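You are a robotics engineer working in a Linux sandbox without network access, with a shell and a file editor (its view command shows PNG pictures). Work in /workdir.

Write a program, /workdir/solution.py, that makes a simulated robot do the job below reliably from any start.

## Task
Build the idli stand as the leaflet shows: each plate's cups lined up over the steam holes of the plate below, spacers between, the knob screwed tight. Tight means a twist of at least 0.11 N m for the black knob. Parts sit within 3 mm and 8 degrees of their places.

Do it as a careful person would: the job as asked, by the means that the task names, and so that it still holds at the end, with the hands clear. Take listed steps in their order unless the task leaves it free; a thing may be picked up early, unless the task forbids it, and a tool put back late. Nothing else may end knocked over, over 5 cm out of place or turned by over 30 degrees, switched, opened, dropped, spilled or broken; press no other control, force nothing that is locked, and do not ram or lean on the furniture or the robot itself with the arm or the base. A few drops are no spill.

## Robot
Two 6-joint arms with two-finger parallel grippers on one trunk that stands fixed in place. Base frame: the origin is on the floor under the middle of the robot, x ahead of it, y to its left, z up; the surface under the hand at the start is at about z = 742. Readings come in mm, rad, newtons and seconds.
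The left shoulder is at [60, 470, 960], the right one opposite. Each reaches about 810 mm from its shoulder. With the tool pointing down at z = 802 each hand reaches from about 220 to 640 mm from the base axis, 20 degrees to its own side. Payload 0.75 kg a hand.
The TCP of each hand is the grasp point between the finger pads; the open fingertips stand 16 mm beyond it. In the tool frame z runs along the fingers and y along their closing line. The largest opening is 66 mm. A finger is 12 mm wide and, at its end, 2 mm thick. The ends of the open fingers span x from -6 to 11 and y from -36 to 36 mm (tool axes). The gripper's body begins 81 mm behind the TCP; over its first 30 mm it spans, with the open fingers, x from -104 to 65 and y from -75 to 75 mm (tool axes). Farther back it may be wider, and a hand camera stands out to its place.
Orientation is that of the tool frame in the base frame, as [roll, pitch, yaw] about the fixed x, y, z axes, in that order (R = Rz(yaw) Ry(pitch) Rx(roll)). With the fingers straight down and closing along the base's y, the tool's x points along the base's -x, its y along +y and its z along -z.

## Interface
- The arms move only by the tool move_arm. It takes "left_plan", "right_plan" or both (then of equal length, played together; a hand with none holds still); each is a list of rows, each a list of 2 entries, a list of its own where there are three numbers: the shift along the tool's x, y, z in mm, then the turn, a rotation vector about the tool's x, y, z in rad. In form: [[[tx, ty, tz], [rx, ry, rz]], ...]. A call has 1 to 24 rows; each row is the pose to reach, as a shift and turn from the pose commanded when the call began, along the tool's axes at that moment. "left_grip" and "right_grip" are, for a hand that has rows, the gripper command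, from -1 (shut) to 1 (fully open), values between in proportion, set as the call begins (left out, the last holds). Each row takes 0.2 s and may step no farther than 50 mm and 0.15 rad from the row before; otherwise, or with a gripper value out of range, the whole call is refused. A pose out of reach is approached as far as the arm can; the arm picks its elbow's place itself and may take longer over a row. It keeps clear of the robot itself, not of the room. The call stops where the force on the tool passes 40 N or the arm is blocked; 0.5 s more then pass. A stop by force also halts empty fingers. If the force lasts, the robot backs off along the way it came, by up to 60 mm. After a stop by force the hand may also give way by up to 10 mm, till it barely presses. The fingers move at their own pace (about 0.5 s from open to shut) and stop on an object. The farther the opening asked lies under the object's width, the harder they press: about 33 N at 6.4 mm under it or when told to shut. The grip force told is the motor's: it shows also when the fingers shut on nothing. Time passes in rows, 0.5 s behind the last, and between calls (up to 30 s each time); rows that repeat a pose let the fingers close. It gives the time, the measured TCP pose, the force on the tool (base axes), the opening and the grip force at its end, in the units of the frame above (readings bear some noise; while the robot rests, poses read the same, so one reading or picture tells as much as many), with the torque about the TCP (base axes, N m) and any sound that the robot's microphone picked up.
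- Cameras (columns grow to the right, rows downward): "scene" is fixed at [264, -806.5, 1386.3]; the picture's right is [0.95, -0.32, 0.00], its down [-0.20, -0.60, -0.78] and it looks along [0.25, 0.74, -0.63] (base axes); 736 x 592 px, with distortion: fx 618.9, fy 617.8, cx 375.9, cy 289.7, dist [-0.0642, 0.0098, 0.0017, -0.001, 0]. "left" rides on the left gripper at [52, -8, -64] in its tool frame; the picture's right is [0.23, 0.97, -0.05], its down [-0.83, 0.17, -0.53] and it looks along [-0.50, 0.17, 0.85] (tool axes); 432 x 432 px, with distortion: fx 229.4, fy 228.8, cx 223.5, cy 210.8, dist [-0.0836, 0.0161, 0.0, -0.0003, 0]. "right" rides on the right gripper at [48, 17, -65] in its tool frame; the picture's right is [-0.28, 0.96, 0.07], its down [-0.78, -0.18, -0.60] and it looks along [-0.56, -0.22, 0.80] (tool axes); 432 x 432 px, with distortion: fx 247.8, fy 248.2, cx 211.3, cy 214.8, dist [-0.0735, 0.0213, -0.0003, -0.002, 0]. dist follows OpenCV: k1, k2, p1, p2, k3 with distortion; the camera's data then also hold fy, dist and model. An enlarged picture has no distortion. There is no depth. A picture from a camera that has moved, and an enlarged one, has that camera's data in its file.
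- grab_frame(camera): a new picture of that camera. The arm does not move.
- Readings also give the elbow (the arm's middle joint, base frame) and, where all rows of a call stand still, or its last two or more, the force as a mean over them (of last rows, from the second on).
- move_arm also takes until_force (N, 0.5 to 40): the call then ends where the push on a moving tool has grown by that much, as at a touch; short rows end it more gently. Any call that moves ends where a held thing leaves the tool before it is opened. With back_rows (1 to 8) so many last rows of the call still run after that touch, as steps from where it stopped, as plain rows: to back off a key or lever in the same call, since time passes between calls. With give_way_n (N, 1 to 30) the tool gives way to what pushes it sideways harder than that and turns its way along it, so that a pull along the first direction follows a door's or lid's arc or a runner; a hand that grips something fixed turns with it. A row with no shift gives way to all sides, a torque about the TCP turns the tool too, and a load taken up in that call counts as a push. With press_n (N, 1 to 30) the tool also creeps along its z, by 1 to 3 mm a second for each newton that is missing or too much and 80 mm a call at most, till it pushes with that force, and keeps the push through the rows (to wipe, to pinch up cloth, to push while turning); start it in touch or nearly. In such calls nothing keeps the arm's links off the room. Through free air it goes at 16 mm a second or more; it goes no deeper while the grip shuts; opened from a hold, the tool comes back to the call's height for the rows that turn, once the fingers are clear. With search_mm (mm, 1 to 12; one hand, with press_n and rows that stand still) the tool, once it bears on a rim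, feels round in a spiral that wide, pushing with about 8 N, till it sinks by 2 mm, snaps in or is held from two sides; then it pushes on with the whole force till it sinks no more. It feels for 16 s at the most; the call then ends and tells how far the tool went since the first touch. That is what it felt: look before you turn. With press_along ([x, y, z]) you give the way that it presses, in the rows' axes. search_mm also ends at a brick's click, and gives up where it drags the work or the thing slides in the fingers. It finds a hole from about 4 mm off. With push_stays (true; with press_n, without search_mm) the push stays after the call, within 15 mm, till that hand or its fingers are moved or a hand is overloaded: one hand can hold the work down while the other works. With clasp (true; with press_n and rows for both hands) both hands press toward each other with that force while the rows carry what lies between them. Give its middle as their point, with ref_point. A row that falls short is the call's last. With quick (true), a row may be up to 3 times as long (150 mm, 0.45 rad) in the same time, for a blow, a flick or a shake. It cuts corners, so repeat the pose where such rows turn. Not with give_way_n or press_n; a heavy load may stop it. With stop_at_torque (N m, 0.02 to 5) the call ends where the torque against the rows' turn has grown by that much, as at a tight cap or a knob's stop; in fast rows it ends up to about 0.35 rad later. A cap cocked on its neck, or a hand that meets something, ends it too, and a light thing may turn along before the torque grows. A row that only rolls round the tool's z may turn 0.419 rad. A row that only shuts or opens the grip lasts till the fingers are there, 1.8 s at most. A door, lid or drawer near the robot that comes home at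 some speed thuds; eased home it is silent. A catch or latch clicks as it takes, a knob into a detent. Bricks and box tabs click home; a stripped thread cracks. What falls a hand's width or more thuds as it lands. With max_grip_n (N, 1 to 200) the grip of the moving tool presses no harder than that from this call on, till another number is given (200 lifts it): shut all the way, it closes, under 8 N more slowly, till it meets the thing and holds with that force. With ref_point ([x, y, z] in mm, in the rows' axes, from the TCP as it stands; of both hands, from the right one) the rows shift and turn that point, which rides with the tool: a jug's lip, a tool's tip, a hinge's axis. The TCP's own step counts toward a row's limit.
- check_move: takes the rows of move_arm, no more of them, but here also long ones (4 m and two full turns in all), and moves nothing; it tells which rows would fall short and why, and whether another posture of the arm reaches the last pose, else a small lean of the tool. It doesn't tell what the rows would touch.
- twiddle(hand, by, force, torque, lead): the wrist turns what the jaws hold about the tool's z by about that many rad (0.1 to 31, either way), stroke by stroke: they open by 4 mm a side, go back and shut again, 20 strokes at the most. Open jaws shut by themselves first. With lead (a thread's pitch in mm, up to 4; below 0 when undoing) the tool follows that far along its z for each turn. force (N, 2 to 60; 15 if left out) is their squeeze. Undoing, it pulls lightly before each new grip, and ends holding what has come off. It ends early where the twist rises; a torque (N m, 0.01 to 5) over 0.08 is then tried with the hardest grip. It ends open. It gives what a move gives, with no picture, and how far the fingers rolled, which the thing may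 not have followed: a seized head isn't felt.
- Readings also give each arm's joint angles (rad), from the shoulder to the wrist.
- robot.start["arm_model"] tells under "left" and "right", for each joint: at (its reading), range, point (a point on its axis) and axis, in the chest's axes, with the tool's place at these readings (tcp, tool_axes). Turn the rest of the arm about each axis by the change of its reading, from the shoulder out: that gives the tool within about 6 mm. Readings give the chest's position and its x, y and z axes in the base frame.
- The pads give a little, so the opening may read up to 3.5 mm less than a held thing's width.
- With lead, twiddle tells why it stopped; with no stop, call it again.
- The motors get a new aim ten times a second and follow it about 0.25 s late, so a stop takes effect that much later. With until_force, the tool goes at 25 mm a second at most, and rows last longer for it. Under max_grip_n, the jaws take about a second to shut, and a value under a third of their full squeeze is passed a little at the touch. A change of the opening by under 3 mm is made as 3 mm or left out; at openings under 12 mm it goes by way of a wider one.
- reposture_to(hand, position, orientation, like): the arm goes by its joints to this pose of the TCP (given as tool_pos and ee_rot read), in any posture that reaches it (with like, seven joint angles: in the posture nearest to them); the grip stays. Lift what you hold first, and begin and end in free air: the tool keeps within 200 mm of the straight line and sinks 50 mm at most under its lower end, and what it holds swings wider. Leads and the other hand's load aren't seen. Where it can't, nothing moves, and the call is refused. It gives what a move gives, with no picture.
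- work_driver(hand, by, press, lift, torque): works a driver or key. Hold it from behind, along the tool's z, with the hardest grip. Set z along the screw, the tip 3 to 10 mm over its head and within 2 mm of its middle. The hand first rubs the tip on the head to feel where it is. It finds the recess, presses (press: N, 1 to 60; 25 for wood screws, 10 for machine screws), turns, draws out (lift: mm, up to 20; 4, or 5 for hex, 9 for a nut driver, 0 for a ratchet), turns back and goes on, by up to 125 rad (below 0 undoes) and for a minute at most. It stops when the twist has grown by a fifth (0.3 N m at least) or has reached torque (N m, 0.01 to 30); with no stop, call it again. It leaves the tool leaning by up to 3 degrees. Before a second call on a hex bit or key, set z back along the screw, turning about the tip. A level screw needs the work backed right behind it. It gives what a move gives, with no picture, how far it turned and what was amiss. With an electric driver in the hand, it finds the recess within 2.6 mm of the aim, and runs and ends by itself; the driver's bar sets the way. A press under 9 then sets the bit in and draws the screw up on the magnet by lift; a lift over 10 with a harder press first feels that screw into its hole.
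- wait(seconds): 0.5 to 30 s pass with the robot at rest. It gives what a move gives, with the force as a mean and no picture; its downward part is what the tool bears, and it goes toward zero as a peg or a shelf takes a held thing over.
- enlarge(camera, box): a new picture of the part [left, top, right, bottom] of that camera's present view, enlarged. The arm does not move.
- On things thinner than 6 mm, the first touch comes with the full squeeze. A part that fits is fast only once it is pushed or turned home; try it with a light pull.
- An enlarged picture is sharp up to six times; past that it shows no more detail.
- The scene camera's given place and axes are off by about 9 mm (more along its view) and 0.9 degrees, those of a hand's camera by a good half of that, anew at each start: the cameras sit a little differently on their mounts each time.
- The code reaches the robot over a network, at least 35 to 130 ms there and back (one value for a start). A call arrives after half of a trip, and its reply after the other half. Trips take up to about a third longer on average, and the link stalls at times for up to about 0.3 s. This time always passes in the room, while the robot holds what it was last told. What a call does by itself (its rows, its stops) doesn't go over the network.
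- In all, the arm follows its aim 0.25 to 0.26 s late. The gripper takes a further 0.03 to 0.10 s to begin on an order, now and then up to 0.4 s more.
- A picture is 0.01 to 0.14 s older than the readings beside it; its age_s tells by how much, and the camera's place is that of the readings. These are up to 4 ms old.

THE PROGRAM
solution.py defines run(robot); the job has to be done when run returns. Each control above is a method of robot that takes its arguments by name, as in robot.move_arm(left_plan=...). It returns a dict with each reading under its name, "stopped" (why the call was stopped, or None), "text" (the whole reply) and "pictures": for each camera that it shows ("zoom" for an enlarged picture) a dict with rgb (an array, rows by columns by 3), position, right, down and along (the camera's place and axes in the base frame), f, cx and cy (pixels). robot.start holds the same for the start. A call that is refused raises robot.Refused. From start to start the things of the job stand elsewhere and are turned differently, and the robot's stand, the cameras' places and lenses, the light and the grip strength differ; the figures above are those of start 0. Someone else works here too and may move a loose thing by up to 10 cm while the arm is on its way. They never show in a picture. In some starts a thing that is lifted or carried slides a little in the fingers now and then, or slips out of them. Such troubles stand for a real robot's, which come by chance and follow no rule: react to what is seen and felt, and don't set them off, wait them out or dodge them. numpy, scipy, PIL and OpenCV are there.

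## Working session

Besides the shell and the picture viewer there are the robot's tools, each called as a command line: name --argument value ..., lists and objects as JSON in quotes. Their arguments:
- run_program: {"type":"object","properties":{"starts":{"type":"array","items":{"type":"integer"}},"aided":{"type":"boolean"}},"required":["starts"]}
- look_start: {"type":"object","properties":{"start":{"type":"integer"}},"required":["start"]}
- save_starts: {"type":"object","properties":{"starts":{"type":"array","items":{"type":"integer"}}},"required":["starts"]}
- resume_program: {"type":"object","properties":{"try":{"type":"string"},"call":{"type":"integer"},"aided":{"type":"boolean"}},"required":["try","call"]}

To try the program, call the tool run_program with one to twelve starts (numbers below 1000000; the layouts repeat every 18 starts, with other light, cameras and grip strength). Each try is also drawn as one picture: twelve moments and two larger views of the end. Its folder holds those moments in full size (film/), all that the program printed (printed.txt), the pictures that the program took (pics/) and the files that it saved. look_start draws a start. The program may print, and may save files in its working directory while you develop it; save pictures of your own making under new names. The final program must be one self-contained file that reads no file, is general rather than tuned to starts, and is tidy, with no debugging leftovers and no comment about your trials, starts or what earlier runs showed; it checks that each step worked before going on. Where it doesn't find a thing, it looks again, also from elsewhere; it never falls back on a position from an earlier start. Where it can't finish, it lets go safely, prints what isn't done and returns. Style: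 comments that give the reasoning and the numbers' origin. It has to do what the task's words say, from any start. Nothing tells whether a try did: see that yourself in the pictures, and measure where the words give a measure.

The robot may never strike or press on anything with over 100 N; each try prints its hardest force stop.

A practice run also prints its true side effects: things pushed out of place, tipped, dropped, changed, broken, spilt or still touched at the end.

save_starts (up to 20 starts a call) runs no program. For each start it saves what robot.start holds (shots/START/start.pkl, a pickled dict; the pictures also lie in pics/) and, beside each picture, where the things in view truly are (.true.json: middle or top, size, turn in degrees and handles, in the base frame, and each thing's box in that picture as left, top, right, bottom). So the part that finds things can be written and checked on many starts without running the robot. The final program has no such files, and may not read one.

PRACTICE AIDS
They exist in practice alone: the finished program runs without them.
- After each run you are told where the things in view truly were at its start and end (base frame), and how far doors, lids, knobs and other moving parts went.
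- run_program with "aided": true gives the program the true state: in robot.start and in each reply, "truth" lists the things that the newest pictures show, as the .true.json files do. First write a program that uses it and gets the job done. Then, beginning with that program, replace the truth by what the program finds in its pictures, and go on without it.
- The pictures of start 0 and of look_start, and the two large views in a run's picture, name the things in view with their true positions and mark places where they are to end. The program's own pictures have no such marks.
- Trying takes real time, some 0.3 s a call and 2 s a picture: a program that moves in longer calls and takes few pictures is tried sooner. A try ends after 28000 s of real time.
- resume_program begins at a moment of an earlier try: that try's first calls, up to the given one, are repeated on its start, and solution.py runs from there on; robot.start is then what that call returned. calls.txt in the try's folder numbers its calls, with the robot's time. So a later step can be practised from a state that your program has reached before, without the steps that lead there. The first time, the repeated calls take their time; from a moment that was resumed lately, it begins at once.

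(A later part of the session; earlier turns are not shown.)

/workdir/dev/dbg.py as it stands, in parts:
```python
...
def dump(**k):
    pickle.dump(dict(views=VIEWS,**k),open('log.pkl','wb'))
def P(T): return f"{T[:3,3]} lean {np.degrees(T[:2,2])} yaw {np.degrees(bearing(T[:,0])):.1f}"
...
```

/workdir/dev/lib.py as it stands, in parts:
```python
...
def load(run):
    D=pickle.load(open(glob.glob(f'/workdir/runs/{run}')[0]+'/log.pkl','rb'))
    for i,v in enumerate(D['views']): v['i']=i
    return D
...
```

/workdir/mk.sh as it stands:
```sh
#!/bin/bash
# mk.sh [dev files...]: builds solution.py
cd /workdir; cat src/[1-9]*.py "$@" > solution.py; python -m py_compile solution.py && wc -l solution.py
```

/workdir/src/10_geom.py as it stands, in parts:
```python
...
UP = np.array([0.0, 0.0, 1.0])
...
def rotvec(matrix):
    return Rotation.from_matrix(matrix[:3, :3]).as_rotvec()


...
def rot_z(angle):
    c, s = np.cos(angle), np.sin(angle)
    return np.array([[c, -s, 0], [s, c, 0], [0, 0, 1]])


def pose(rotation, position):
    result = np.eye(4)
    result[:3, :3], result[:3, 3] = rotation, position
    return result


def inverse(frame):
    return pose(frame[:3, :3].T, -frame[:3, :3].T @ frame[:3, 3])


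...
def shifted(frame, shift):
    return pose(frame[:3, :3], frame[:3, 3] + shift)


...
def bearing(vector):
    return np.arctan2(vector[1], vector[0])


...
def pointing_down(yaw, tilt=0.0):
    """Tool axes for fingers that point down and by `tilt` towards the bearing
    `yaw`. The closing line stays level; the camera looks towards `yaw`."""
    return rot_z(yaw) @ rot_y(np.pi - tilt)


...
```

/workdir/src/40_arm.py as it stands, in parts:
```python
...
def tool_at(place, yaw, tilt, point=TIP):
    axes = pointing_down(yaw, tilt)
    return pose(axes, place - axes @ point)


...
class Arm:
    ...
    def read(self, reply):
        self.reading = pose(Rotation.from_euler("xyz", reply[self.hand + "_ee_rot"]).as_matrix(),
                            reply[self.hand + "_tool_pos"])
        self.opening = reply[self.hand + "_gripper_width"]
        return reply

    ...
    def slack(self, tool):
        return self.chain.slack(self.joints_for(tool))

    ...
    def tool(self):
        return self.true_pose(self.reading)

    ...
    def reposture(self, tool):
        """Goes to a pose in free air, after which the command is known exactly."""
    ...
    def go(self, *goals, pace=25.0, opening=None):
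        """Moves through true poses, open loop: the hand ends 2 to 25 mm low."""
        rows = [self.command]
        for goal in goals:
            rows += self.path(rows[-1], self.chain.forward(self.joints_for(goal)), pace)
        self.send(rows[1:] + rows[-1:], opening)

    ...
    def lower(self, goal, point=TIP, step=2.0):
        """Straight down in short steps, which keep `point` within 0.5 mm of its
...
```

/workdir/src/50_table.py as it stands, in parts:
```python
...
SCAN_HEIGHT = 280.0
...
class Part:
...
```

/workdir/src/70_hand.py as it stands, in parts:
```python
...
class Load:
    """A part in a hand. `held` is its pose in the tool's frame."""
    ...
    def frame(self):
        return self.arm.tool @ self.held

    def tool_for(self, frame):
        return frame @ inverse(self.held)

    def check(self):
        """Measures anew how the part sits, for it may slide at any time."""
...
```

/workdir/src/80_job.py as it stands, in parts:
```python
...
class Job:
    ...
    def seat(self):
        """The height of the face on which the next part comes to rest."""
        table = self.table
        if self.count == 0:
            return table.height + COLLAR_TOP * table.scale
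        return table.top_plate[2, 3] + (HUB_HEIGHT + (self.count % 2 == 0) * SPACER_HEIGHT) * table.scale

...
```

run_program --starts '[1,2,3,4]' --aided true

```text
start 1: the program ran to its end; ended at 762 s after 789 calls; force stops 0; side effects: none; picture: runs/016_start1/film.png
truly, at the start (base frame, mm): idli stand foot middle [556.0, -162.0, 817.0], turned -109.0 degrees; idli plate middle [554.0, 50.0, 759.0], turned -79.0 degrees; steel spacer middle [335.0, 21.0, 756.0], turned -54.0 degrees; idli plate middle [504.0, -367.0, 759.0], turned -19.0 degrees; steel spacer middle [285.0, -114.0, 756.0], turned -52.0 degrees; idli plate middle [415.0, 170.0, 759.0], turned 7.0 degrees; steel spacer middle [372.0, -341.0, 756.0], turned -81.0 degrees; idli plate middle [307.0, -450.0, 759.0], turned -76.0 degrees; black knob middle [319.0, -288.0, 762.0], turned 18.0 degrees; leaflet middle [743.0, -171.0, 874.0], turned -99.0 degrees
truly, at the end (base frame, mm): idli stand foot middle [405.0, -70.0, 817.0], turned -93.0 degrees; idli plate middle [405.0, -69.0, 773.0], turned -90.0 degrees; steel spacer middle [405.0, -69.0, 791.0], turned -39.0 degrees; idli plate middle [405.0, -69.0, 802.0], turned -30.0 degrees; idli plate middle [415.0, 170.0, 759.0], turned 7.0 degrees; steel spacer middle [406.0, -69.0, 849.0], turned -52.0 degrees; idli plate middle [405.0, -70.0, 831.0], turned -90.0 degrees; black knob middle [319.0, -288.0, 762.0], turned 18.0 degrees

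start 2: the program ran to its end; ended at 637 s after 612 calls; force stops 0; side effects: wr idli knob is still touched; picture: runs/016_start2/film.png
truly, at the start (base frame, mm): idli stand foot middle [434.0, 27.0, 805.0], turned -97.0 degrees; idli plate middle [502.0, 210.0, 748.0], turned -94.0 degrees; steel spacer middle [346.0, 157.0, 746.0], turned 97.0 degrees; idli plate middle [465.0, -170.0, 748.0], turned -27.0 degrees; steel spacer middle [278.0, 67.0, 746.0], turned -84.0 degrees; idli plate middle [363.0, 339.0, 748.0], turned -14.0 degrees; steel spacer middle [332.0, -162.0, 746.0], turned -104.0 degrees; idli plate middle [366.0, -333.0, 748.0], turned -74.0 degrees; black knob middle [320.0, -83.0, 751.0], turned 75.0 degrees
truly, at the end (base frame, mm): idli stand foot middle [339.0, -31.0, 805.0], turned -112.0 degrees; idli plate middle [339.0, -31.0, 790.0], turned 179.0 degrees; steel spacer middle [339.0, -31.0, 837.0], turned 96.0 degrees; idli plate middle [340.0, -31.0, 762.0], turned -1.0 degrees; steel spacer middle [339.0, -32.0, 780.0], turned -51.0 degrees; idli plate middle [339.0, -31.0, 847.0], turned -60.0 degrees; steel spacer middle [339.0, -31.0, 808.0], turned -90.0 degrees; idli plate middle [339.0, -31.0, 819.0], turned -1.0 degrees; black knob middle [339.0, -31.0, 901.0], turned 127.0 degrees; leaflet middle [755.0, 88.0, 863.0], turned -89.0 degrees

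start 3: the program ran to its end; ended at 924 s after 847 calls; force stops 0; side effects: none; picture: runs/016_start3/film.png
truly, at the start (base frame, mm): idli stand foot middle [453.0, -14.0, 812.0], turned -97.0 degrees; idli plate middle [537.0, 146.0, 755.0], turned -86.0 degrees; steel spacer middle [311.0, -22.0, 753.0], turned -125.0 degrees; idli plate middle [545.0, -231.0, 755.0], turned -62.0 degrees; steel spacer middle [408.0, 62.0, 753.0], turned -108.0 degrees; idli plate middle [384.0, 205.0, 755.0], turned 17.0 degrees; steel spacer middle [305.0, -125.0, 753.0], turned -77.0 degrees; idli plate middle [349.0, -376.0, 755.0], turned -82.0 degrees; black knob middle [387.0, -173.0, 758.0], turned -56.0 degrees
truly, at the end (base frame, mm): idli stand foot middle [315.0, -8.0, 812.0], turned -82.0 degrees; idli plate middle [316.0, -8.0, 797.0], turned -60.0 degrees; steel spacer middle [315.0, -9.0, 844.0], turned -126.0 degrees; idli plate middle [316.0, -8.0, 826.0], turned 1.0 degrees; steel spacer middle [316.0, -9.0, 787.0], turned -124.0 degrees; idli plate middle [315.0, -8.0, 769.0], turned 2.0 degrees; steel spacer middle [315.0, -8.0, 815.0], turned -61.0 degrees; idli plate middle [349.0, -376.0, 755.0], turned -82.0 degrees; black knob middle [387.0, -173.0, 758.0], turned -56.0 degrees

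start 4: the program ran to its end; ended at 691 s after 650 calls; force stops 2, the hardest at 46 N; side effects: none; picture: runs/016_start4/film.png
truly, at the start (base frame, mm): idli stand foot middle [441.0, -75.0, 806.0], turned -90.0 degrees; idli plate middle [486.0, 115.0, 750.0], turned -106.0 degrees; steel spacer middle [349.0, 80.0, 747.0], turned -152.0 degrees; idli plate middle [451.0, -254.0, 750.0], turned -40.0 degrees; steel spacer middle [227.0, -8.0, 747.0], turned -55.0 degrees; idli plate middle [319.0, 258.0, 750.0], turned 12.0 degrees; steel spacer middle [327.0, -189.0, 747.0], turned 34.0 degrees; idli plate middle [351.0, -399.0, 750.0], turned -79.0 degrees; black knob middle [287.0, -113.0, 753.0], turned -78.0 degrees
truly, at the end (base frame, mm): idli stand foot middle [441.0, -75.0, 806.0], turned -91.0 degrees; idli plate middle [440.0, -75.0, 791.0], turned -88.0 degrees; steel spacer middle [440.0, -76.0, 809.0], turned -159.0 degrees; idli plate middle [440.0, -76.0, 763.0], turned -29.0 degrees; steel spacer middle [227.0, -8.0, 747.0], turned -55.0 degrees; idli plate middle [441.0, -75.0, 819.0], turned 92.0 degrees; steel spacer middle [441.0, -75.0, 781.0], turned 25.0 degrees; idli plate middle [351.0, -399.0, 750.0], turned -79.0 degrees; black knob middle [287.0, -113.0, 753.0], turned -78.0 degrees
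```

```bash
cd /workdir && for s in 1 2 3 4; do echo == $s; grep -E -B1 'Looking|Error|False' runs/016_start$s/printed.txt | grep -v '^--' | cut -c1-190; done
```

```text
== 1
66s v49   lower -> True gap [-0.1   0.02  0.57] lag -4.5 tilt 0.20 turn -0.00 slack 0.32 w 34.0
90s v49   lower -> False gap [0.22 0.55 0.92] lag -6.0 tilt 0.20 turn -0.05 slack 0.52 w 5.7
410s v122   track -> plate w 14.4 [0.86] [-0.19 -0.2   0.  ] [-0.09  0.34 -0.14]
Looking the table over again: the right arm was stopped: stopped in row 4 (right hand): the held thing left the tool; the commanded pose is now the measured one.
494s v180   track -> plate w 34.0 [0.05 0.07 0.07 0.09 0.07] None
Looking the table over again: a plate is not where it was.
694s v257 add =========== plate
Looking the table over again: no plate is to be seen.
754s v309 add =========== plate
Looking the table over again: no plate is to be seen.
== 2
== 3
261s v114   lower -> True gap [0.08 0.16 0.59] lag -4.2 tilt 0.20 turn 0.00 slack 0.28 w 34.0
284s v114   lower -> False gap [-0.2  -0.27  1.16] lag -6.3 tilt 0.19 turn 0.05 slack 0.52 w 5.2
738s v211 add =========== plate
Looking the table over again: no plate is to be seen.
Looking the table over again: the stand is not to be seen.
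859s v294 add =========== plate
Looking the table over again: no plate is to be seen.
Looking the table over again: the stand is not to be seen.
== 4
553s v185   track -> spacer w 30.0 [0.86] [-0.23  0.56  0.  ] [0. 0. 0.]
568s v185   lower -> False gap [ 13.38  30.27 286.62] lag 233.8 tilt 0.00 turn 0.00 slack 0.35 w 30.0
Looking the table over again: the hand does not get to a spacer.
647s v239   track -> spacer w 30.0 [0.87] [-0.24  0.35  0.  ] [0. 0. 0.]
661s v239   lower -> False gap [ 31.23  76.15 161.74] lag 123.4 tilt 0.00 turn 0.00 slack 0.35 w 30.0
Looking the table over again: the hand does not get to a spacer.
Looking the table over again: the left arm was stopped: stopped in row 9 (left hand): the force on the tool passed its limit at 40 N (the readings are from after the stop) (hand on the other
```

```bash
cd /workdir && grep 'Looking' runs/016_start4/printed.txt | tail -2; awk '$1>543 && $1<580' runs/016_start4/steps.txt | cut -c1-210; echo; awk '$1>660' runs/016_start4/steps.txt | cut -c1-250
```

```text
Looking the table over again: the hand does not get to a spacer.
Looking the table over again: the left arm was stopped: stopped in row 9 (left hand): the force on the tool passed its limit at 40 N (the readings are from after the stop) (hand on the other arm); the commanded pose is now the measured one.
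547.5 r go<travel 20 tip [426.1 -94.2 918.4] ax [-1.6 -1.7] yaw 90.2 lead [  2 -42   4   1  -2  -1] F [10.7, 12.2, 1.2] w 66.0  
551.4 r go<travel 15 tip [208.2 -64.  924.9] ax [-0.7 -1.9] yaw 160.5 lead [  1 -34   2   0  -3  -2] F [2.8, 10.1, 0.6] w 66.0  
553.3 r go<travel 8 tip [224.6 -11.6 819. ] ax [-0.2 -0.5] yaw 160.5 lead [  6  49  18   0 -75   4] F [1.6, 0.9, 2.2] w 30.0  
554.6 r trim<settle 3 tip [222.2 -10.2 793.3] ax [-0.  -0.5] yaw 160.5 lead [  4  74  17   3 -99   1] F [1.0, 1.9, 3.5] w 30.0  
555.4 r trim<settle 2 tip [222.1 -10.3 791.9] ax [-0.  -0.5] yaw 160.5 lead [   4  112   16    3 -136    1] F [1.1, 2.2, 3.4] w 30.0  
556.2 r trim<settle 2 tip [222.1 -10.3 791.5] ax [-0.  -0.5] yaw 160.5 lead [   5  149   15    3 -173    2] F [1.2, 2.2, 3.1] w 30.0  
557.0 r trim<settle 2 tip [222.1 -10.3 791.5] ax [-0.  -0.5] yaw 160.5 lead [   5  187   14    3 -210    2] F [1.5, 2.5, 3.7] w 30.0  
557.8 r trim<settle 2 tip [222.1 -10.3 791.5] ax [-0.  -0.5] yaw 160.5 lead [   6  225   13    3 -246    3] F [1.0, 3.0, 3.3] w 30.0  
558.6 r trim<settle 2 tip [222.1 -10.3 791.5] ax [-0.  -0.5] yaw 160.5 lead [   7  263   12    3 -283    4] F [0.9, 2.4, 4.1] w 30.0  
559.4 r trim<settle 2 tip [222.1 -10.3 791.5] ax [-0.  -0.5] yaw 160.5 lead [   7  301   11    3 -320    5] F [1.6, 1.5, 3.1] w 30.0  
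560.2 r trim<settle 2 tip [222.1 -10.3 791.5] ax [-0.  -0.5] yaw 160.5 lead [   8  338   11    2 -357    5] F [1.9, 2.2, 3.8] w 30.0  
561.0 r trim<settle 2 tip [222.1 -10.3 791.5] ax [-0.  -0.5] yaw 160.5 lead [   8  376   10    2 -394    6] F [1.1, 1.9, 3.7] w 30.0  
561.8 r trim<settle 2 tip [222.1 -10.3 791.5] ax [-0.  -0.5] yaw 160.5 lead [   9  414    9    2 -431    7] F [1.7, 2.6, 2.6] w 30.0  
562.6 r trim<settle 2 tip [222.1 -10.3 791.5] ax [-0.  -0.5] yaw 160.5 lead [  10  452    8    2 -468    8] F [1.0, 1.5, 3.7] w 30.0  
563.5 r trim<settle 2 tip [222.1 -10.3 791.5] ax [-0.  -0.5] yaw 160.5 lead [  10  490    7    2 -505    8] F [1.0, 1.2, 3.2] w 30.0  
567.6 r lower<g 17 tip [ 235.8   22.3 1031.6] ax [-0.1 -1.4] yaw 161.8 lead [   2 -170 1127    5 -971   29] F [-2.0, -8.0, -1.8] w 30.0  
569.0 l grip<free_hands 4 tip [339.  395.7 997.4] ax [  4.  -29.4] yaw 9.9 lead [  0 -14  -9  -6   2   3] F [-0.4, -0.9, -3.0] w 65.9  
571.3 r grip<free_hands 4 tip [ 235.8   22.1 1031.8] ax [-0.1 -1.5] yaw 161.8 lead [   2 -183 1153    5 -986   30] F [-1.1, -4.8, 0.0] w 30.0  
575.2 r go<travel 16 tip [ 345.8 -369.1 1241.3] ax [ 4.4 26.9] yaw 170.7 lead [-141 -157 1000   28 -675 -539] F [-4.7, 0.0, -7.9] w 66.0  

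660.6 r lower<g 11 tip [253.4  68.  906.8] ax [2.9 6.6] yaw 160.8 lead [   3  -54  523    8 -364    6] F [-4.5, -14.8, -2.5] w 30.0  
662.0 l grip<free_hands 4 tip [338.3 394.7 999. ] ax [  4.2 -29.2] yaw 9.8 lead [  6  -6 -11  -9   5   8] F [-4.6, -1.6, -3.5] w 65.9  
664.2 r grip<free_hands 4 tip [253.4  68.2 906.9] ax [2.9 6.6] yaw 160.8 lead [   3  -55  526    8 -365    6] F [-4.1, -15.5, -3.1] w 30.0  
665.5 r go<travel 22 tip [261.6  89.  971.1] ax [4. 9.] yaw 161.4 lead [-1344 -1244  1828   574  -410 -1633] F [-2.5, -7.8, -0.6] w 66.0  
671.7 l go<travel 22 tip [264.2 429.1 999.8] ax [-0.7  0.3] yaw 89.6 lead [  8  -5 -11  -2   4   2] F [-3.9, 0.2, -4.0] w 65.9  
674.3 l go<travel 8 tip [443.9 429.6 997.2] ax [-1.   0.2] yaw 89.9 lead [  2  -7 -14  -2   5   1] F [-8.2, -0.1, -4.1] w 65.9  
676.7 l go<travel 8 tip [465.  232.3 994.8] ax [-0.8  0.3] yaw 72.8 lead [ -2  -4 -25   3  15  -3] F [-9.7, 5.6, -4.0] w 65.9  
679.7 l go<travel 8 tip [415.8  63.4 989.3] ax [-0.5  0.6] yaw 66.7 lead [  1   5 -37  -1  18  -6] F [-11.0, 11.0, -5.4] w 65.9  
682.2 l go<travel 7 tip [311.6  64.  984.4] ax [-1.   1.8] yaw 80.9 lead [ -86 -108  104   -2  -31 -145] F [11.8, -14.1, 2.6] w 65.9  
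684.8 l go<travel 8 tip [310.4  64.1 984.1] ax [-1.   1.7] yaw 80.7 lead [ 179 -654  802   -1 -181   18] F [11.1, -14.4, 2.2] w 65.9  
688.1 l go<travel 22 tip [311.2  74.6 989.3] ax [ 6.3 -7.8] yaw 57.3 lead [0 0 0 0 0 0] F [-5.2, 7.4, -2.1] w 65.9 stopped in row 9 (left hand): the force on the tool passed its limit at 40 N (the readings are from after the stop) (hand on the other 
689.5 l grip<free_hands 4 tip [311.3  74.6 989.7] ax [ 6.4 -7.7] yaw 57.4 lead [ 1 -1  3 -2 -3  1] F [-5.7, 8.5, -3.5] w 65.9  
690.9 l go<travel 15 tip [ 300.2  109.6 1001.9] ax [  8.7 -15.5] yaw 52.0 lead [0 0 0 0 0 0] F [-2.8, 6.6, -3.3] w 65.8 stopped in row 5 (left hand): the force on the tool passed its limit at 46 N (the readings are from after the stop) (hand on the o
```

View /workdir/runs/016_start4/film.png

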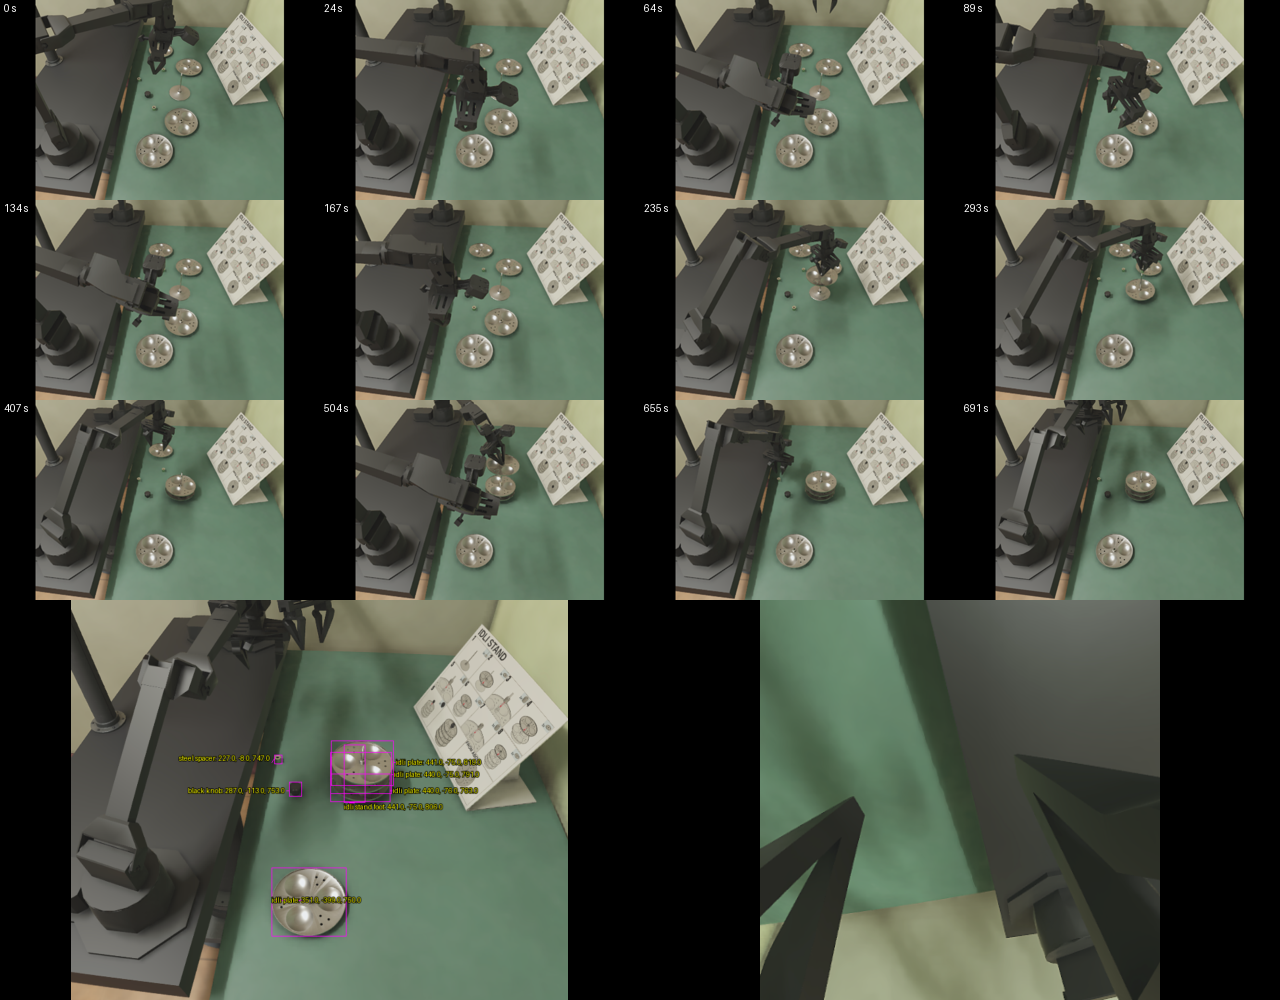

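```bash
cd /workdir && python - <<'EOF'
import json,glob
o=[]
for n in range(18):
    f=glob.glob(f'shots/{n}/**/*scene*.true.json',recursive=True)[0]
    T=json.load(open(f)); T=T if isinstance(T,list) else T.get('things',T)
    o.append((n,[(t['name'][-6:],int(t['middle'][0]),int(t['middle'][1])) for t in T if 'middle' in t and t['middle'][0]<265]))
print(o)
EOF
cat > dev/e10.py <<'EOF'

def run(robot):
    J=Job(robot); T=J.table; a=J.arms[1]
    for b in J.arms: b.reposture(pose(pointing_down(0), [340, 440 * b.side, T.height + SCAN_HEIGHT]))
    def chk(tools):
        st=[inverse(a.command)@t for t in tools]
        return robot.check_move(right_plan=[[s[:3,3].tolist(),rotvec(s).tolist()] for s in st])
    r=chk([tool_at(np.array([227,-8,z]),1.23,0) for z in (900,800,770,745)]); print(r)
    r=chk([tool_at(np.array([327,-8,z]),1.23,0) for z in (900,745)]); print(r)
    out={}
    for y in (-8,-200):
      for x in (200,215,230,245,260,275):
        for tilt in (-.3,0,.3,.6):
          for yaw in (-1.0,-.5,0,.5,1.0,1.5,2.0,2.5,3.0):
            t=tool_at(np.array([x,y,745]),yaw,tilt)
            if a.slack(t)>0: out[y,x,tilt,yaw]=chk([shifted(t,120*UP),t])['text']
    pickle.dump(out,open('chk.pkl','wb'))
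    a.go(tool_at(np.array([227,-8,900]),1.23,0)); a.go(tool_at(np.array([227,-8,770]),1.23,0)); print({k:v for k,v in LAST[0].items() if k in('text','stopped')},list(LAST[0]))
    print('\n'*30+' '*2500)
EOF
./mk.sh dev/dbg.py dev/e10.py; grep -B6 -A12 '^410s v122' runs/016_start1/printed.txt | cut -c1-200; awk '$1>403 && $1<430' runs/016_start1/steps.txt | cut -c1-210
```

```text
[(0, []), (1, []), (2, []), (3, []), (4, []), (5, []), (6, []), (7, []), (8, []), (9, []), (10, []), (11, []), (12, []), (13, []), (14, []), (15, []), (16, []), (17, [])]
1401 solution.py
377s v111 add =========== plate
383s v115   inspect -> right count 4 [409.97 -69.75 801.17] lean [0.14 0.01] yaw -119.9 z/s 53.9 [0.63 -0.06]
393s v118   find_tip -> [410.04 -69.63 882.66] rel [ 0.07  0.12 -1.54] 0.45 0.50 0.69
393s v119 pick right plate[ 312. -450.  758.] tilt 0.00 turn 0.52 slack 0.35
400s v121   track -> plate w 33.9 [0.86] [0.32 0.48 0.53] [0.   0.   0.02]
407s v121   lower -> True gap [-1.07 -0.21 -1.1 ] lag -1.2 tilt 0.00 turn 0.52 slack 0.36 w 33.9
410s v122   track -> plate w 14.4 [0.86] [-0.19 -0.2   0.  ] [-0.09  0.34 -0.14]
Looking the table over again: the right arm was stopped: stopped in row 4 (right hand): the held thing left the tool; the commanded pose is now the measured one.
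470s v168   scan -> foot[410. -69. 747.] plate[ 306. -451.  758.] knob[ 324. -288.  747.] spacer[ 377. -342.  747.]
473s v170   inspect -> right count 4 [410.16 -69.8  801.02] lean [-0.14 -0.37] yaw -119.8 z/s 53.8 [0.68 0.06]
473s v170 add =========== plate
477s v174   inspect -> right count 4 [410.23 -69.8  801.31] lean [0.01 0.02] yaw -119.8 z/s 54.1 [0.65 -0.06]
488s v177   find_tip -> [409.97 -69.56 882.72] rel [-0.26  0.23 -1.48] 0.46 0.50 0.68
488s v178 pick right plate[ 306. -451.  758.] tilt 0.00 turn 0.52 slack 0.34
494s v180   track -> plate w 34.0 [0.05 0.07 0.07 0.09 0.07] None
Looking the table over again: a plate is not where it was.
552s v224   scan -> foot[410. -69. 747.] plate[ 350. -517.  758.] knob[ 324. -288.  747.] spacer[ 377. -342.  747.]
558s v228   inspect -> right count 4 [410.07 -69.6  801.3 ] lean [-0.04  0.01] yaw -119.9 z/s 54.0 [0.68 -0.08]
558s v228 add =========== plate
403.2 r trim<lower 1 tip [ 312.1 -451.1  775.5] ax [-0.3 -0.1] yaw 124.7 lead [ 0 -1  1 -3 -5  6] F [1.3, 1.0, 3.5] w 33.9  
403.9 r trim<lower 1 tip [ 312.2 -451.1  771.8] ax [-0.3 -0.1] yaw 124.7 lead [ 0 -2  2 -4 -5  8] F [2.0, 0.5, 3.3] w 33.9  
404.7 r trim<lower 1 tip [ 311.3 -451.2  768.2] ax [-0.3 -0.1] yaw 124.6 lead [ 1 -1  0 -5 -3 10] F [2.5, -0.7, 3.3] w 33.9  
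405.5 r trim<lower 1 tip [ 311.8 -450.8  764.8] ax [-0.1 -0. ] yaw 124.4 lead [ 0  0 -2 -7  1  5] F [1.4, -0.4, 3.7] w 33.9  
406.2 r trim<lower 1 tip [ 311.  -451.3  761.3] ax [-0.2 -0. ] yaw 124.3 lead [ 2  2 -4 -7  1  5] F [1.8, 0.9, 4.0] w 33.9  
407.0 r trim<lower 1 tip [ 310.7 -451.3  759.1] ax [-0.3 -0.1] yaw 124.3 lead [ 1 -2 -6 -6  4  4] F [-1.4, 0.3, 3.9] w 33.9  
408.6 r grip<pick 4 tip [ 310.8 -451.5  759.1] ax [-0.3 -0.1] yaw 124.3 lead [ 2 -2 -5 -6  4  5] F [0.7, 0.2, 3.0] w 14.4  
410.2 r rise<pick 5 tip [ 307.5 -451.6  776.5] ax [-0.8 -0.4] yaw 124.0 lead [ -2 -21 -12  -1   7  -6] F [-0.4, -0.6, -7.8] w 14.4  
412.0 r go<carry 45 tip [ 301.7 -446.8  803.6] ax [-1.9 -0.5] yaw 123.7 lead [0 0 0 0 0 0] F [-1.5, -0.8, 1.6] w 0.0 stopped in row 4 (right hand): the held thing left the tool; the commanded pose is now the me
413.3 l grip<free_hands 4 tip [ 339.9  395.3 1007.2] ax [  4.5 -29.4] yaw 9.9 lead [ 2 -7 -8 -4  5  2] F [-0.1, -0.3, 0.3] w 65.9  
415.7 r grip<free_hands 4 tip [ 301.7 -446.8  803.6] ax [-1.9 -0.5] yaw 123.7 lead [0 0 0 0 0 0] F [-2.2, 1.3, 0.8] w 30.0  
420.6 r go<travel 22 tip [ 337.9 -395.5 1009.5] ax [ 4.8 29.3] yaw 170.4 lead [  0   5 -11   5   1   3] F [-4.8, 1.1, -2.9] w 65.9  
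426.6 l go<travel 23 tip [ 263.4  430.  1006.9] ax [-0.5  0.4] yaw 89.7 lead [  8   0 -16  -6   5   4] F [-4.0, -0.1, -4.0] w 65.9  
429.3 l go<travel 8 tip [ 443.3  429.4 1005.7] ax [-1.   0.1] yaw 89.9 lead [  3  -5 -14   0   1   1] F [-9.9, 0.8, -3.2] w 65.9  
```

run_program --starts '[4]' --aided true

```text
start 4: the program ran to its end; ended at 45 s after 393 calls; force stops 0; side effects: none; picture: runs/017_start4/film.png
truly, at the start (base frame, mm): idli stand foot middle [441.0, -75.0, 806.0], turned -90.0 degrees; idli plate middle [486.0, 115.0, 750.0], turned -106.0 degrees; steel spacer middle [349.0, 80.0, 747.0], turned -152.0 degrees; idli plate middle [451.0, -254.0, 750.0], turned -40.0 degrees; steel spacer middle [227.0, -8.0, 747.0], turned -55.0 degrees; idli plate middle [319.0, 258.0, 750.0], turned 12.0 degrees; steel spacer middle [327.0, -189.0, 747.0], turned 34.0 degrees; idli plate middle [351.0, -399.0, 750.0], turned -79.0 degrees; black knob middle [287.0, -113.0, 753.0], turned -78.0 degrees
truly, at the end (base frame, mm): idli stand foot middle [441.0, -75.0, 806.0], turned -90.0 degrees; idli plate middle [486.0, 115.0, 750.0], turned -106.0 degrees; steel spacer middle [349.0, 80.0, 747.0], turned -152.0 degrees; idli plate middle [451.0, -254.0, 750.0], turned -40.0 degrees; steel spacer middle [227.0, -8.0, 747.0], turned -55.0 degrees; idli plate middle [319.0, 258.0, 750.0], turned 12.0 degrees; steel spacer middle [327.0, -189.0, 747.0], turned 34.0 degrees; idli plate middle [351.0, -399.0, 750.0], turned -79.0 degrees; black knob middle [287.0, -113.0, 753.0], turned -78.0 degrees
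```

```bash
cd /workdir && grep -v '^\s*$' runs/017_start4/printed.txt | cut -c1-1500; python - <<'EOF'
import pickle,re,collections,json,glob
o=pickle.load(open('runs/017_start4/chk.pkl','rb'))
print(collections.Counter(re.sub(r'[-\d.]+','#',t)[:230] for t in o.values()).most_common(6))
f=glob.glob(f'shots/4/**/*scene*.true.json',recursive=True)[0]; print(open(f).read()[:300])
EOF
```

```text
{'stopped': None, 'text': "right hand would fall short: row 2, 3, 4 (row 2: the arm would meet the robot's body; short by 5.0 mm and 0.0 rad; no clear posture reaches the last pose from here; it does with the tool turned by [0.175, 0.489, 0.0] rad about the base axes)", 'right hand would fall short': "row 2, 3, 4 (row 2: the arm would meet the robot's body; short by 5.0 mm and 0.0 rad; no clear posture reaches the last pose from here; it does with the tool turned by [0.175, 0.489, 0.0] rad about the base axes)", 'truth': [{'name': 'idli stand foot', 'centre': [441.0, -75.0, 806.0], 'size': [105.0, 105.0, 132.0], 'yaw': -90.0, 'tilt': 0, 'foot_top_z': [739.0, 872.0]}, {'name': 'idli plate', 'centre': [486.0, 115.0, 750.0], 'size': [143.0, 143.0, 20.0], 'yaw': -106.0, 'tilt': 0, 'foot_top_z': [740.0, 760.0]}, {'name': 'steel spacer', 'centre': [349.0, 80.0, 747.0], 'size': [17.0, 17.0, 15.0], 'yaw': -152.0, 'tilt': 0, 'foot_top_z': [739.0, 755.0]}, {'name': 'idli plate', 'centre': [451.0, -254.0, 750.0], 'size': [143.0, 143.0, 20.0], 'yaw': -40.0, 'tilt': 0, 'foot_top_z': [740.0, 760.0]}, {'name': 'steel spacer', 'centre': [227.0, -8.0, 747.0], 'size': [17.0, 17.0, 15.0], 'yaw': -55.0, 'tilt': 0, 'foot_top_z': [739.0, 755.0]}, {'name': 'idli plate', 'centre': [319.0, 258.0, 750.0], 'size': [143.0, 143.0, 20.0], 'yaw': 12.0, 'tilt': 0, 'foot_top_z': [740.0, 760.0]}, {'name': 'steel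 spacer', 'centre': [327.0, -189.0, 747.0], 'size': [17.0, 17.0, 15.0], 'yaw': 34.0, 'tilt': 0, 'fo
{'stopped': None, 'text': 'every row is in reach', 'every row is in reach': '', 'truth': [{'name': 'idli stand foot', 'centre': [441.0, -75.0, 806.0], 'size': [105.0, 105.0, 132.0], 'yaw': -90.0, 'tilt': 0, 'foot_top_z': [739.0, 872.0]}, {'name': 'idli plate', 'centre': [486.0, 115.0, 750.0], 'size': [143.0, 143.0, 20.0], 'yaw': -106.0, 'tilt': 0, 'foot_top_z': [740.0, 760.0]}, {'name': 'steel spacer', 'centre': [349.0, 80.0, 747.0], 'size': [17.0, 17.0, 15.0], 'yaw': -152.0, 'tilt': 0, 'foot_top_z': [739.0, 755.0]}, {'name': 'idli plate', 'centre': [451.0, -254.0, 750.0], 'size': [143.0, 143.0, 20.0], 'yaw': -40.0, 'tilt': 0, 'foot_top_z': [740.0, 760.0]}, {'name': 'steel spacer', 'centre': [227.0, -8.0, 747.0], 'size': [17.0, 17.0, 15.0], 'yaw': -55.0, 'tilt': 0, 'foot_top_z': [739.0, 755.0]}, {'name': 'idli plate', 'centre': [319.0, 258.0, 750.0], 'size': [143.0, 143.0, 20.0], 'yaw': 12.0, 'tilt': 0, 'foot_top_z': [740.0, 760.0]}, {'name': 'steel spacer', 'centre': [327.0, -189.0, 747.0], 'size': [17.0, 17.0, 15.0], 'yaw': 34.0, 'tilt': 0, 'foot_top_z': [739.0, 755.0]}, {'name': 'idli plate', 'centre': [351.0, -399.0, 750.0], 'size': [143.0, 143.0, 20.0], 'yaw': -79.0, 'tilt': 0, 'foot_top_z': [740.0, 760.0]}, {'name': 'black knob', 'centre': [287.0, -113.0, 753.0], 'size': [29.0, 29.0, 26.0], 'yaw': -78.0, 'tilt': 0, 'foot_top_z': [740.0, 766.0]}], 'pictures': {}}
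{'stopped': None, 'text': "time: 45.1\nleft_tool_pos: [340.4, 439.5, 1016.3]\nleft_ee_rot: [3.14, -0.019, 3.14]\nleft_ft_force: [6.7, -0.7, 1.7]\nleft_moment: [0.11, 0.24, 0.0]\nleft_gripper_width: 66.0\nleft_finger_force: 0.1\nleft_joint angles: [0.108, -0.229, 0.0, 1.965, 0.0, 1.424, 0.105]\nleft_elbow: [50.0, 471.0, 1266.3]\nright_tool_pos: [227.5, -4.0, 815.7]\nright_ee_rot: [-3.14, -0.009, -1.916]\nright_ft_force: [0.5, 2.2, 3.5]\nright_moment: [-0.22, 0.13, -0.04]\nright_gripper_width: 66.0\nright_finger_force: 0.1\nright_joint angles: [1.227, 0.67, 0.0, 1.396, -0.002, 1.084, 0.0]\nright_elbow: [139.0, -251.2, 1158.1]\nright hand out of reach, approached as far as the arm can: row 5 (row 5: the arm would meet the robot's body; short by 11.0 mm and 0.0 rad)\nright joints allow a turn about the tool's z of: [2.967, -2.967]\nchest position: [0.0, 0.0, 960.2]\nchest axes: [[1.0, 0.0, 0.0], [0.0, 1.0, 0.0], [0.0, 0.0, 1.0]]"} ['stopped', 'text', 'time', 'left_tool_pos', 'left_ee_rot', 'left_ft_force', 'left_moment', 'left_gripper_width', 'left_finger_force', 'left_joint angles', 'left_elbow', 'right_tool_pos', 'right_ee_rot', 'right_ft_force', 'right_moment', 'right_gripper_width', 'right_finger_force', 'right_joint angles', 'right_elbow', 'right hand out of reach, approached as far as the arm can', "right joints allow a turn about the tool's z of", 'chest position', 'chest axes', 'truth', 'pictures']
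[('every row is in reach', 182), ("right hand would fall short: row # (row #: the arm would meet the robot's body; short by # mm and # rad; no clear posture reaches the last pose from here; it does with the tool turned by [#, #, #] rad about the base axes)", 127), ("right hand would fall short: row # (row #: the arm would meet the robot's body; short by # mm and # rad; no clear posture reaches the last pose from here)", 78)]
{"time_s": 0.0, "things": [{"name": "idli stand foot", "centre": [441.0, -75.0, 806.0], "size": [105.0, 105.0, 132.0], "yaw": -90.0, "tilt": 0, "foot_top_z": [739.0, 872.0], "box": [396, 214, 459, 299]}, {"name": "idli plate", "centre": [486.0, 115.0, 750.0], "size": [143.0, 143.0, 20.0], "yaw": -10
```

```bash
cd /workdir && python - <<'EOF'
import pickle,re,collections,json,glob
o=pickle.load(open('runs/017_start4/chk.pkl','rb'))
for y in (-8,-200):
  print('y',y,' tilt -.3 | 0 | .3 | .6 ; yaw -1..3')
  for x in (200,215,230,245,260,275):
    print(x,' | '.join(''.join(' ' if (y,x,t,w) not in o else 'o' if 'every' in o[y,x,t,w] else '#' for w in (-1.0,-.5,0,.5,1.0,1.5,2.0,2.5,3.0)) for t in (-.3,0,.3,.6)))
r=[]
for n in range(18):
    T=json.load(open(glob.glob(f'shots/{n}/**/*scene*.true.json',recursive=True)[0]))['things']
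    r+=[(n,t['name'][-6:],int(t['centre'][0]),int(t['centre'][1])) for t in T if t['centre'][0]<275]
print(r)
EOF
tail -42 runs/016_start1/printed.txt | grep -v '^\s*$' | cut -c1-150; grep -E 'scan|add' runs/016_start3/printed.txt | cut -c1-250
```

```text
y -8  tilt -.3 | 0 | .3 | .6 ; yaw -1..3
200 ##o###### | ######### | ########o | ####  ##o
215 #ooo##### | ######### | ########o | ####  #oo
230 ooooo#### | #o#o####o | #######oo | ####  ooo
245 ooooo#### | ooooooooo | ######ooo |  ###  ooo
260 oooooo### | ooooooooo | #o###oooo |  ###  ooo
275 ooooooo## | ooooooooo | ooooooooo |  ###  ooo
y -200  tilt -.3 | 0 | .3 | .6 ; yaw -1..3
200 ##o###### | ######### | ####  ##o | ###    #o
215 #ooo##### | ######### | ####  ##o | ###    oo
230 #ooo##### | #o#o####o | #### ##oo | ###   ooo
245 ooooo#### | #oooooooo | #### #ooo | ###   ooo
260 oooooo### | ooooooooo | #o## oooo | ##    ooo
275 ooooooo## | ooooooooo | oooo oooo | ##    ooo
[(0, 'spacer', 266, -149), (4, 'spacer', 227, -8), (5, 'spacer', 259, 151), (6, 'spacer', 243, -158), (6, 'k knob', 241, -86), (8, 'k knob', 272, -46), (10, 'spacer', 241, 88), (10, 'k knob', 240, -1), (11, 'spacer', 227, -69)]
668s v254   track -> spacer w 16.4 [0.72] [ 0.01  0.01 -0.08] [0.12 0.06 0.  ]
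684s v255   lower -> True gap [ 0.14 -0.29  0.05] lag -4.2 tilt 0.01 turn 0.05 slack 0.42 w 16.4
687s v255   lower -> True gap [ 0.4  -0.01 -0.45] lag -4.4 tilt 0.01 turn 0.05 slack 0.40 w 16.4
690s v255   lower -> True gap [0.63 0.14 0.55] lag -4.4 tilt 0.01 turn 0.05 slack 0.39 w 16.4
694s v257   inspect -> right count 6 [410.21 -69.98 829.58] lean [-0.16  0.83] yaw 179.9 z/s 82.3 [0.57 -0.03]
694s v257 add =========== plate
Looking the table over again: no plate is to be seen.
751s v307   scan -> foot[410. -70. 747.] knob[ 324. -288.  747.]
754s v309   inspect -> right count 6 [410.09 -70.03 829.6 ] lean [-0.12  0.44] yaw 180.0 z/s 82.4 [0.56 -0.01]
754s v309 add =========== plate
Looking the table over again: no plate is to be seen.
200s v106   scan -> foot[447. -20. 744.] plate[535. 139. 755.] spacer[404.  57. 744.] spacer[ 297. -129.  744.] spacer[306. -25. 744.] plate[383. 199. 755.] plate[ 537. -239.  755.] knob[ 382. -179.  744.]
290s v116 add =========== plate
364s v130 add =========== spacer
433s v143 add =========== plate
512s v159 add =========== spacer
593s v178 add =========== plate
669s v194 add =========== spacer
738s v211 add =========== plate
856s v292   scan -> foot[310. -11. 744.] knob[ 384. -180.  744.]
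859s v294 add =========== plate
```

```bash
cd /workdir && tail -3 runs/016_start2/calls.txt; tail -8 runs/016_start2/steps.txt | cut -c1-180; grep -v '^\s*$' runs/016_start2/printed.txt | grep -A9 'add.*knob' | cut -c1-170; cat > dev/res.py <<'EOF'

def resume(robot,run,name='log.pkl'):
    D=pickle.load(open(f'/workdir/runs/{run}/{name}','rb'))
    class R:
        start=D['start']
        def __getattr__(s,n): return getattr(robot,n)
    J=Job(R()); T=J.table
    T.survey.scale,T.survey.table,T.room,T.top_plate=D['scale'],D['table'],D['room'],D['top_plate']
    T.stand=Part('foot',D['stand']); now=robot.wait(seconds=0.5)
    for a,x in zip(J.arms,D['arms']):
        a.zero_errors,a.base,a.mount,a.command=x; a.read(now)
    arm=J.arms[D['hand']=='right']
    if D['load']: J.load=Load(T,arm,Part('knob',arm.tool@D['load'][1]))
    J.count=7
    return J,T,arm,D['tip']
def extra(r):
    return ' | '.join(l for l in r['text'].split('\n') if not l.startswith(('left_','right_','chest','time')) and 'joints allow' not in l)
def truth():
    return ' '.join(f"{t['name'].split()[-1]} z{t['centre'][2]:.0f} y{t['yaw']:.0f}"+(f" t{t['tilt']}" if t['tilt'] else '') for t in sorted(TRUTH[0],key=lambda t:t['centre'][2]) if t['name']!='leaflet' and 'spacer' not in t['name'])
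EOF
cat > dev/e11.py <<'EOF'

def run(robot):
    J,T,arm,tip=resume(robot,'016_start2'); load=J.load; h=arm.hand
    def rep(tag):
        r=LAST[0]
        try: load.check(); k=P(shifted(load.frame,-tip))
        except Trouble: k='lost'
        print(tag,k,'tcp',arm.tool[:3,3]-tip,'lag %.1f'%(arm.reading[2,3]-arm.command[2,3]),'M',r[h+'_moment'],'Fz',r[h+'_ft_force'][2],'w',arm.opening,extra(r),truth())
    try:
        print('seat',J.seat()-tip[2]); rep('start')
        target=pose(rot_z(bearing(load.frame[:,0])),tip)
        goal,point=load.tool_for(target),load.held[:3,3]
        print(arm.lower(shifted(goal,-10*UP),point)); rep('lowered')
        for i in range(8):
            r=arm.read(robot.twiddle(hand=h,by=6.28,force=15,torque=0.2,lead=1.25)); arm.command=arm.reading
            rep('twiddle')
    except BaseException: traceback.print_exc()
    dump(); print('\n'*30+' '*2500)
EOF
./mk.sh dev/dbg.py dev/res.py dev/e11.py
```

```text
610 636.1 s move_arm
611 636.9 s move_arm
612 637.0 s enlarge
623.5 r trim<lower 1 tip [ 256.1 -191.1  757. ] ax [-0.4 -0.1] yaw 105.5 lead [ 1 -2  5 -7 -8 10] F [1.6, 1.8, 3.6] w 43.7  
624.3 r trim<lower 1 tip [ 256.1 -191.3  752.7] ax [-0.5 -0.2] yaw 105.5 lead [ 2 -4  6 -7 -9  9] F [1.1, 1.4, 4.3] w 43.7  
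625.0 r trim<lower 1 tip [ 255.5 -191.8  747.8] ax [-0.6 -0.3] yaw 105.6 lead [ 2 -8  3 -9 -6 12] F [-0.4, -0.1, 3.2] w 43.7  
626.6 r grip<pick 4 tip [ 255.9 -192.2  747.8] ax [-0.5 -0.4] yaw 105.5 lead [ 2 -8  3 -5 -7  9] F [-1.3, -2.0, 3.3] w 26.5  
628.2 r rise<pick 5 tip [ 256.1 -192.4  763.9] ax [-0.5 -0.2] yaw 105.6 lead [  3 -30  -1  -7  10  13] F [2.5, 2.7, -5.1] w 26.5  
635.2 r go<carry 28 tip [339.  -35.9 917.5] ax [-0.4 -1.3] yaw 150.2 lead [  2 -13 -10  -1   5  -3] F [-7.7, -11.6, -3.1] w 26.5  
636.1 r trim<settle 1 tip [339.6 -32.6 901.7] ax [0.4 0.6] yaw 151.0 lead [ -1 -48  17   0 -13   4] F [8.8, 13.9, 0.1] w 26.5  
636.9 r trim<settle 1 tip [339.9 -33.7 898.4] ax [0.8 1.7] yaw 150.7 lead [  1 -50  19  -2 -16   6] F [7.9, 13.6, 0.5] w 26.5  
591s v151 add =========== knob
601s v155   inspect -> right count 7 [342.27 -28.8  848.45] lean [-0.03 -0.77] yaw -149.4 z/s 112.5 [0.03 0.53]
612s v158   find_tip -> [342.1  -29.68 872.33] rel [-0.17 -0.88 -0.08] 0.60 0.77 0.79
612s v159 pick right knob[ 261. -190.  739.] tilt 0.00 turn -0.68 slack 0.49
618s v161   track -> knob w 43.7 [0.88] [-0.18 -0.2   0.  ] [ 0.    0.   -0.28]
625s v161   lower -> True gap [-1.07 -1.17  0.11] lag -1.9 tilt 0.00 turn -0.69 slack 0.49 w 43.7
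628s v162   track -> knob w 26.5 [0.74] [ 0.3  -1.31 -0.28] [0.19 0.25 0.01]
635s v163   track -> knob w 26.5 [0.61] [-0.73 -0.18 -1.48] [-0.53  2.8  -0.17]
Traceback (most recent call last):
  File "solution.py", line 1429, in run
1419 solution.py
```

resume_program --try "016_start2" --call 612 --aided true

```text
start 2: the program ran to its end; ended at 1042 s after 30 calls; force stops 0; side effects: wr idli knob is still touched; picture: runs/018_start2/film.png
truly, at the start (base frame, mm): idli stand foot middle [434.0, 27.0, 805.0], turned -97.0 degrees; idli plate middle [502.0, 210.0, 748.0], turned -94.0 degrees; steel spacer middle [346.0, 157.0, 746.0], turned 97.0 degrees; idli plate middle [465.0, -170.0, 748.0], turned -27.0 degrees; steel spacer middle [278.0, 67.0, 746.0], turned -84.0 degrees; idli plate middle [363.0, 339.0, 748.0], turned -14.0 degrees; steel spacer middle [332.0, -162.0, 746.0], turned -104.0 degrees; idli plate middle [366.0, -333.0, 748.0], turned -74.0 degrees; black knob middle [320.0, -83.0, 751.0], turned 75.0 degrees
truly, at the end (base frame, mm): idli stand foot middle [333.0, -37.0, 805.0], turned -116.0 degrees; idli plate middle [333.0, -36.0, 790.0], turned 174.0 degrees; steel spacer middle [332.0, -36.0, 837.0], turned 92.0 degrees; idli plate middle [333.0, -37.0, 762.0], turned -6.0 degrees; steel spacer middle [333.0, -37.0, 780.0], turned -56.0 degrees; idli plate middle [332.0, -36.0, 847.0], turned -65.0 degrees; steel spacer middle [333.0, -36.0, 808.0], turned -94.0 degrees; idli plate middle [332.0, -36.0, 819.0], turned -5.0 degrees; black knob middle [333.0, -37.0, 872.0], turned -46.0 degrees; leaflet middle [755.0, 88.0, 863.0], turned -89.0 degrees
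```

```bash
cd /workdir && grep -v '^\s*$' runs/018_start2/printed.txt | cut -c1-520
```

```text
seat -14.119801952781813
start [ 0.16 -0.07 15.56] lean [0.99 0.89] yaw 60.1 tcp [-0.47 -1.31 42.1 ] lag -19.7 M [-0.28, 0.08, 0.05] Fz 0.2 w 26.5  plate z762 y-1 plate z790 y179 foot z805 y-112 plate z819 y-1 plate z847 y-60 knob z901 y127 t1
True
lowered [-0.45 -0.29 -9.84] lean [0.42 0.26] yaw 60.0 tcp [-1.26 -1.7  16.76] lag -4.9 M [-0.22, 0.04, 0.01] Fz 3.4 w 26.5  plate z762 y-1 plate z790 y179 foot z805 y-112 plate z819 y-1 plate z847 y-60 knob z875 y127
twiddle [ -1.51  -1.96 -10.39] lean [-0.13 -0.  ] yaw -105.6 tcp [-1.49 -1.88 17.24] lag 0.0 M [-0.24, 0.18, 0.03] Fz 0.0 w 27.3 fingers rolled: 4.52 | strokes: 6 | stopped: the arm has no room for the strokes plate z762 y-1 plate z790 y179 foot z805 y-112 plate z819 y-1 plate z847 y-60 knob z875 y-129
twiddle [ -3.01  -1.65 -10.66] lean [-0.08 -0.13] yaw -114.7 tcp [-3.07 -2.91 17.66] lag 0.0 M [-0.29, -0.04, 0.01] Fz 0.1 w 28.9 fingers rolled: 1.71 | strokes: 4 | stopped: the arm has no room for the strokes plate z762 y-2 plate z790 y178 foot z805 y-113 plate z819 y-2 plate z847 y-61 knob z874 y132
twiddle [ -3.21  -3.83 -11.1 ] lean [ 0.53 -0.34] yaw -137.2 tcp [-3.16 -4.58 15.79] lag 0.0 M [0.15, -0.3, 0.03] Fz -0.6 w 28.5 fingers rolled: 3.595 | strokes: 6 | stopped: the arm has no room for the strokes plate z762 y-3 plate z790 y177 foot z805 y-113 plate z819 y-2 plate z847 y-62 knob z874 y-70
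twiddle [ -4.38  -4.89 -11.46] lean [0.09 0.06] yaw -115.2 tcp [-4.05 -5.2  15.05] lag 0.0 M [-0.24, 0.06, 0.06] Fz 1.7 w 27.3 fingers rolled: 2.077 | strokes: 5 | stopped: the arm has no room for the strokes plate z762 y-2 plate z790 y178 foot z805 y-113 plate z819 y-2 plate z847 y-61 knob z873 y176
twiddle [ -4.33  -4.89 -11.69] lean [-0.06 -0.04] yaw -116.8 tcp [-4.16 -5.09 14.85] lag 0.0 M [-0.09, -0.22, 0.06] Fz 0.5 w 28.9 fingers rolled: 0.855 | strokes: 3 | stopped: the arm has no room for the strokes plate z762 y-2 plate z790 y178 foot z805 y-113 plate z819 y-2 plate z847 y-61 knob z873 y130
twiddle [ -5.44  -3.31 -12.55] lean [-0.07 -0.06] yaw -109.2 tcp [-5.37 -4.81 16.09] lag 0.0 M [-0.11, 0.0, 0.07] Fz 0.1 w 65.5 fingers rolled: 6.283 | strokes: 6 plate z762 y-5 plate z790 y175 foot z805 y-116 plate z819 y-4 plate z847 y-64 knob z872 y137
twiddle lost tcp [-6.09 -5.72  2.79] lag 0.0 M [-0.14, 0.06, 0.03] Fz 2.2 w 65.5 fingers rolled: 2.199 | strokes: 4 plate z762 y-5 plate z790 y175 foot z805 y-115 plate z819 y-4 plate z847 y-64 knob z872 y17
twiddle lost tcp [-5.74 -4.59  3.59] lag 0.0 M [-0.26, 0.04, 0.04] Fz 2.3 w 26.9 fingers rolled: 1.1 | strokes: 4 | stopped: the arm has no room for the strokes plate z762 y-5 plate z790 y174 foot z805 y-116 plate z819 y-5 plate z847 y-65 knob z872 y-46
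```

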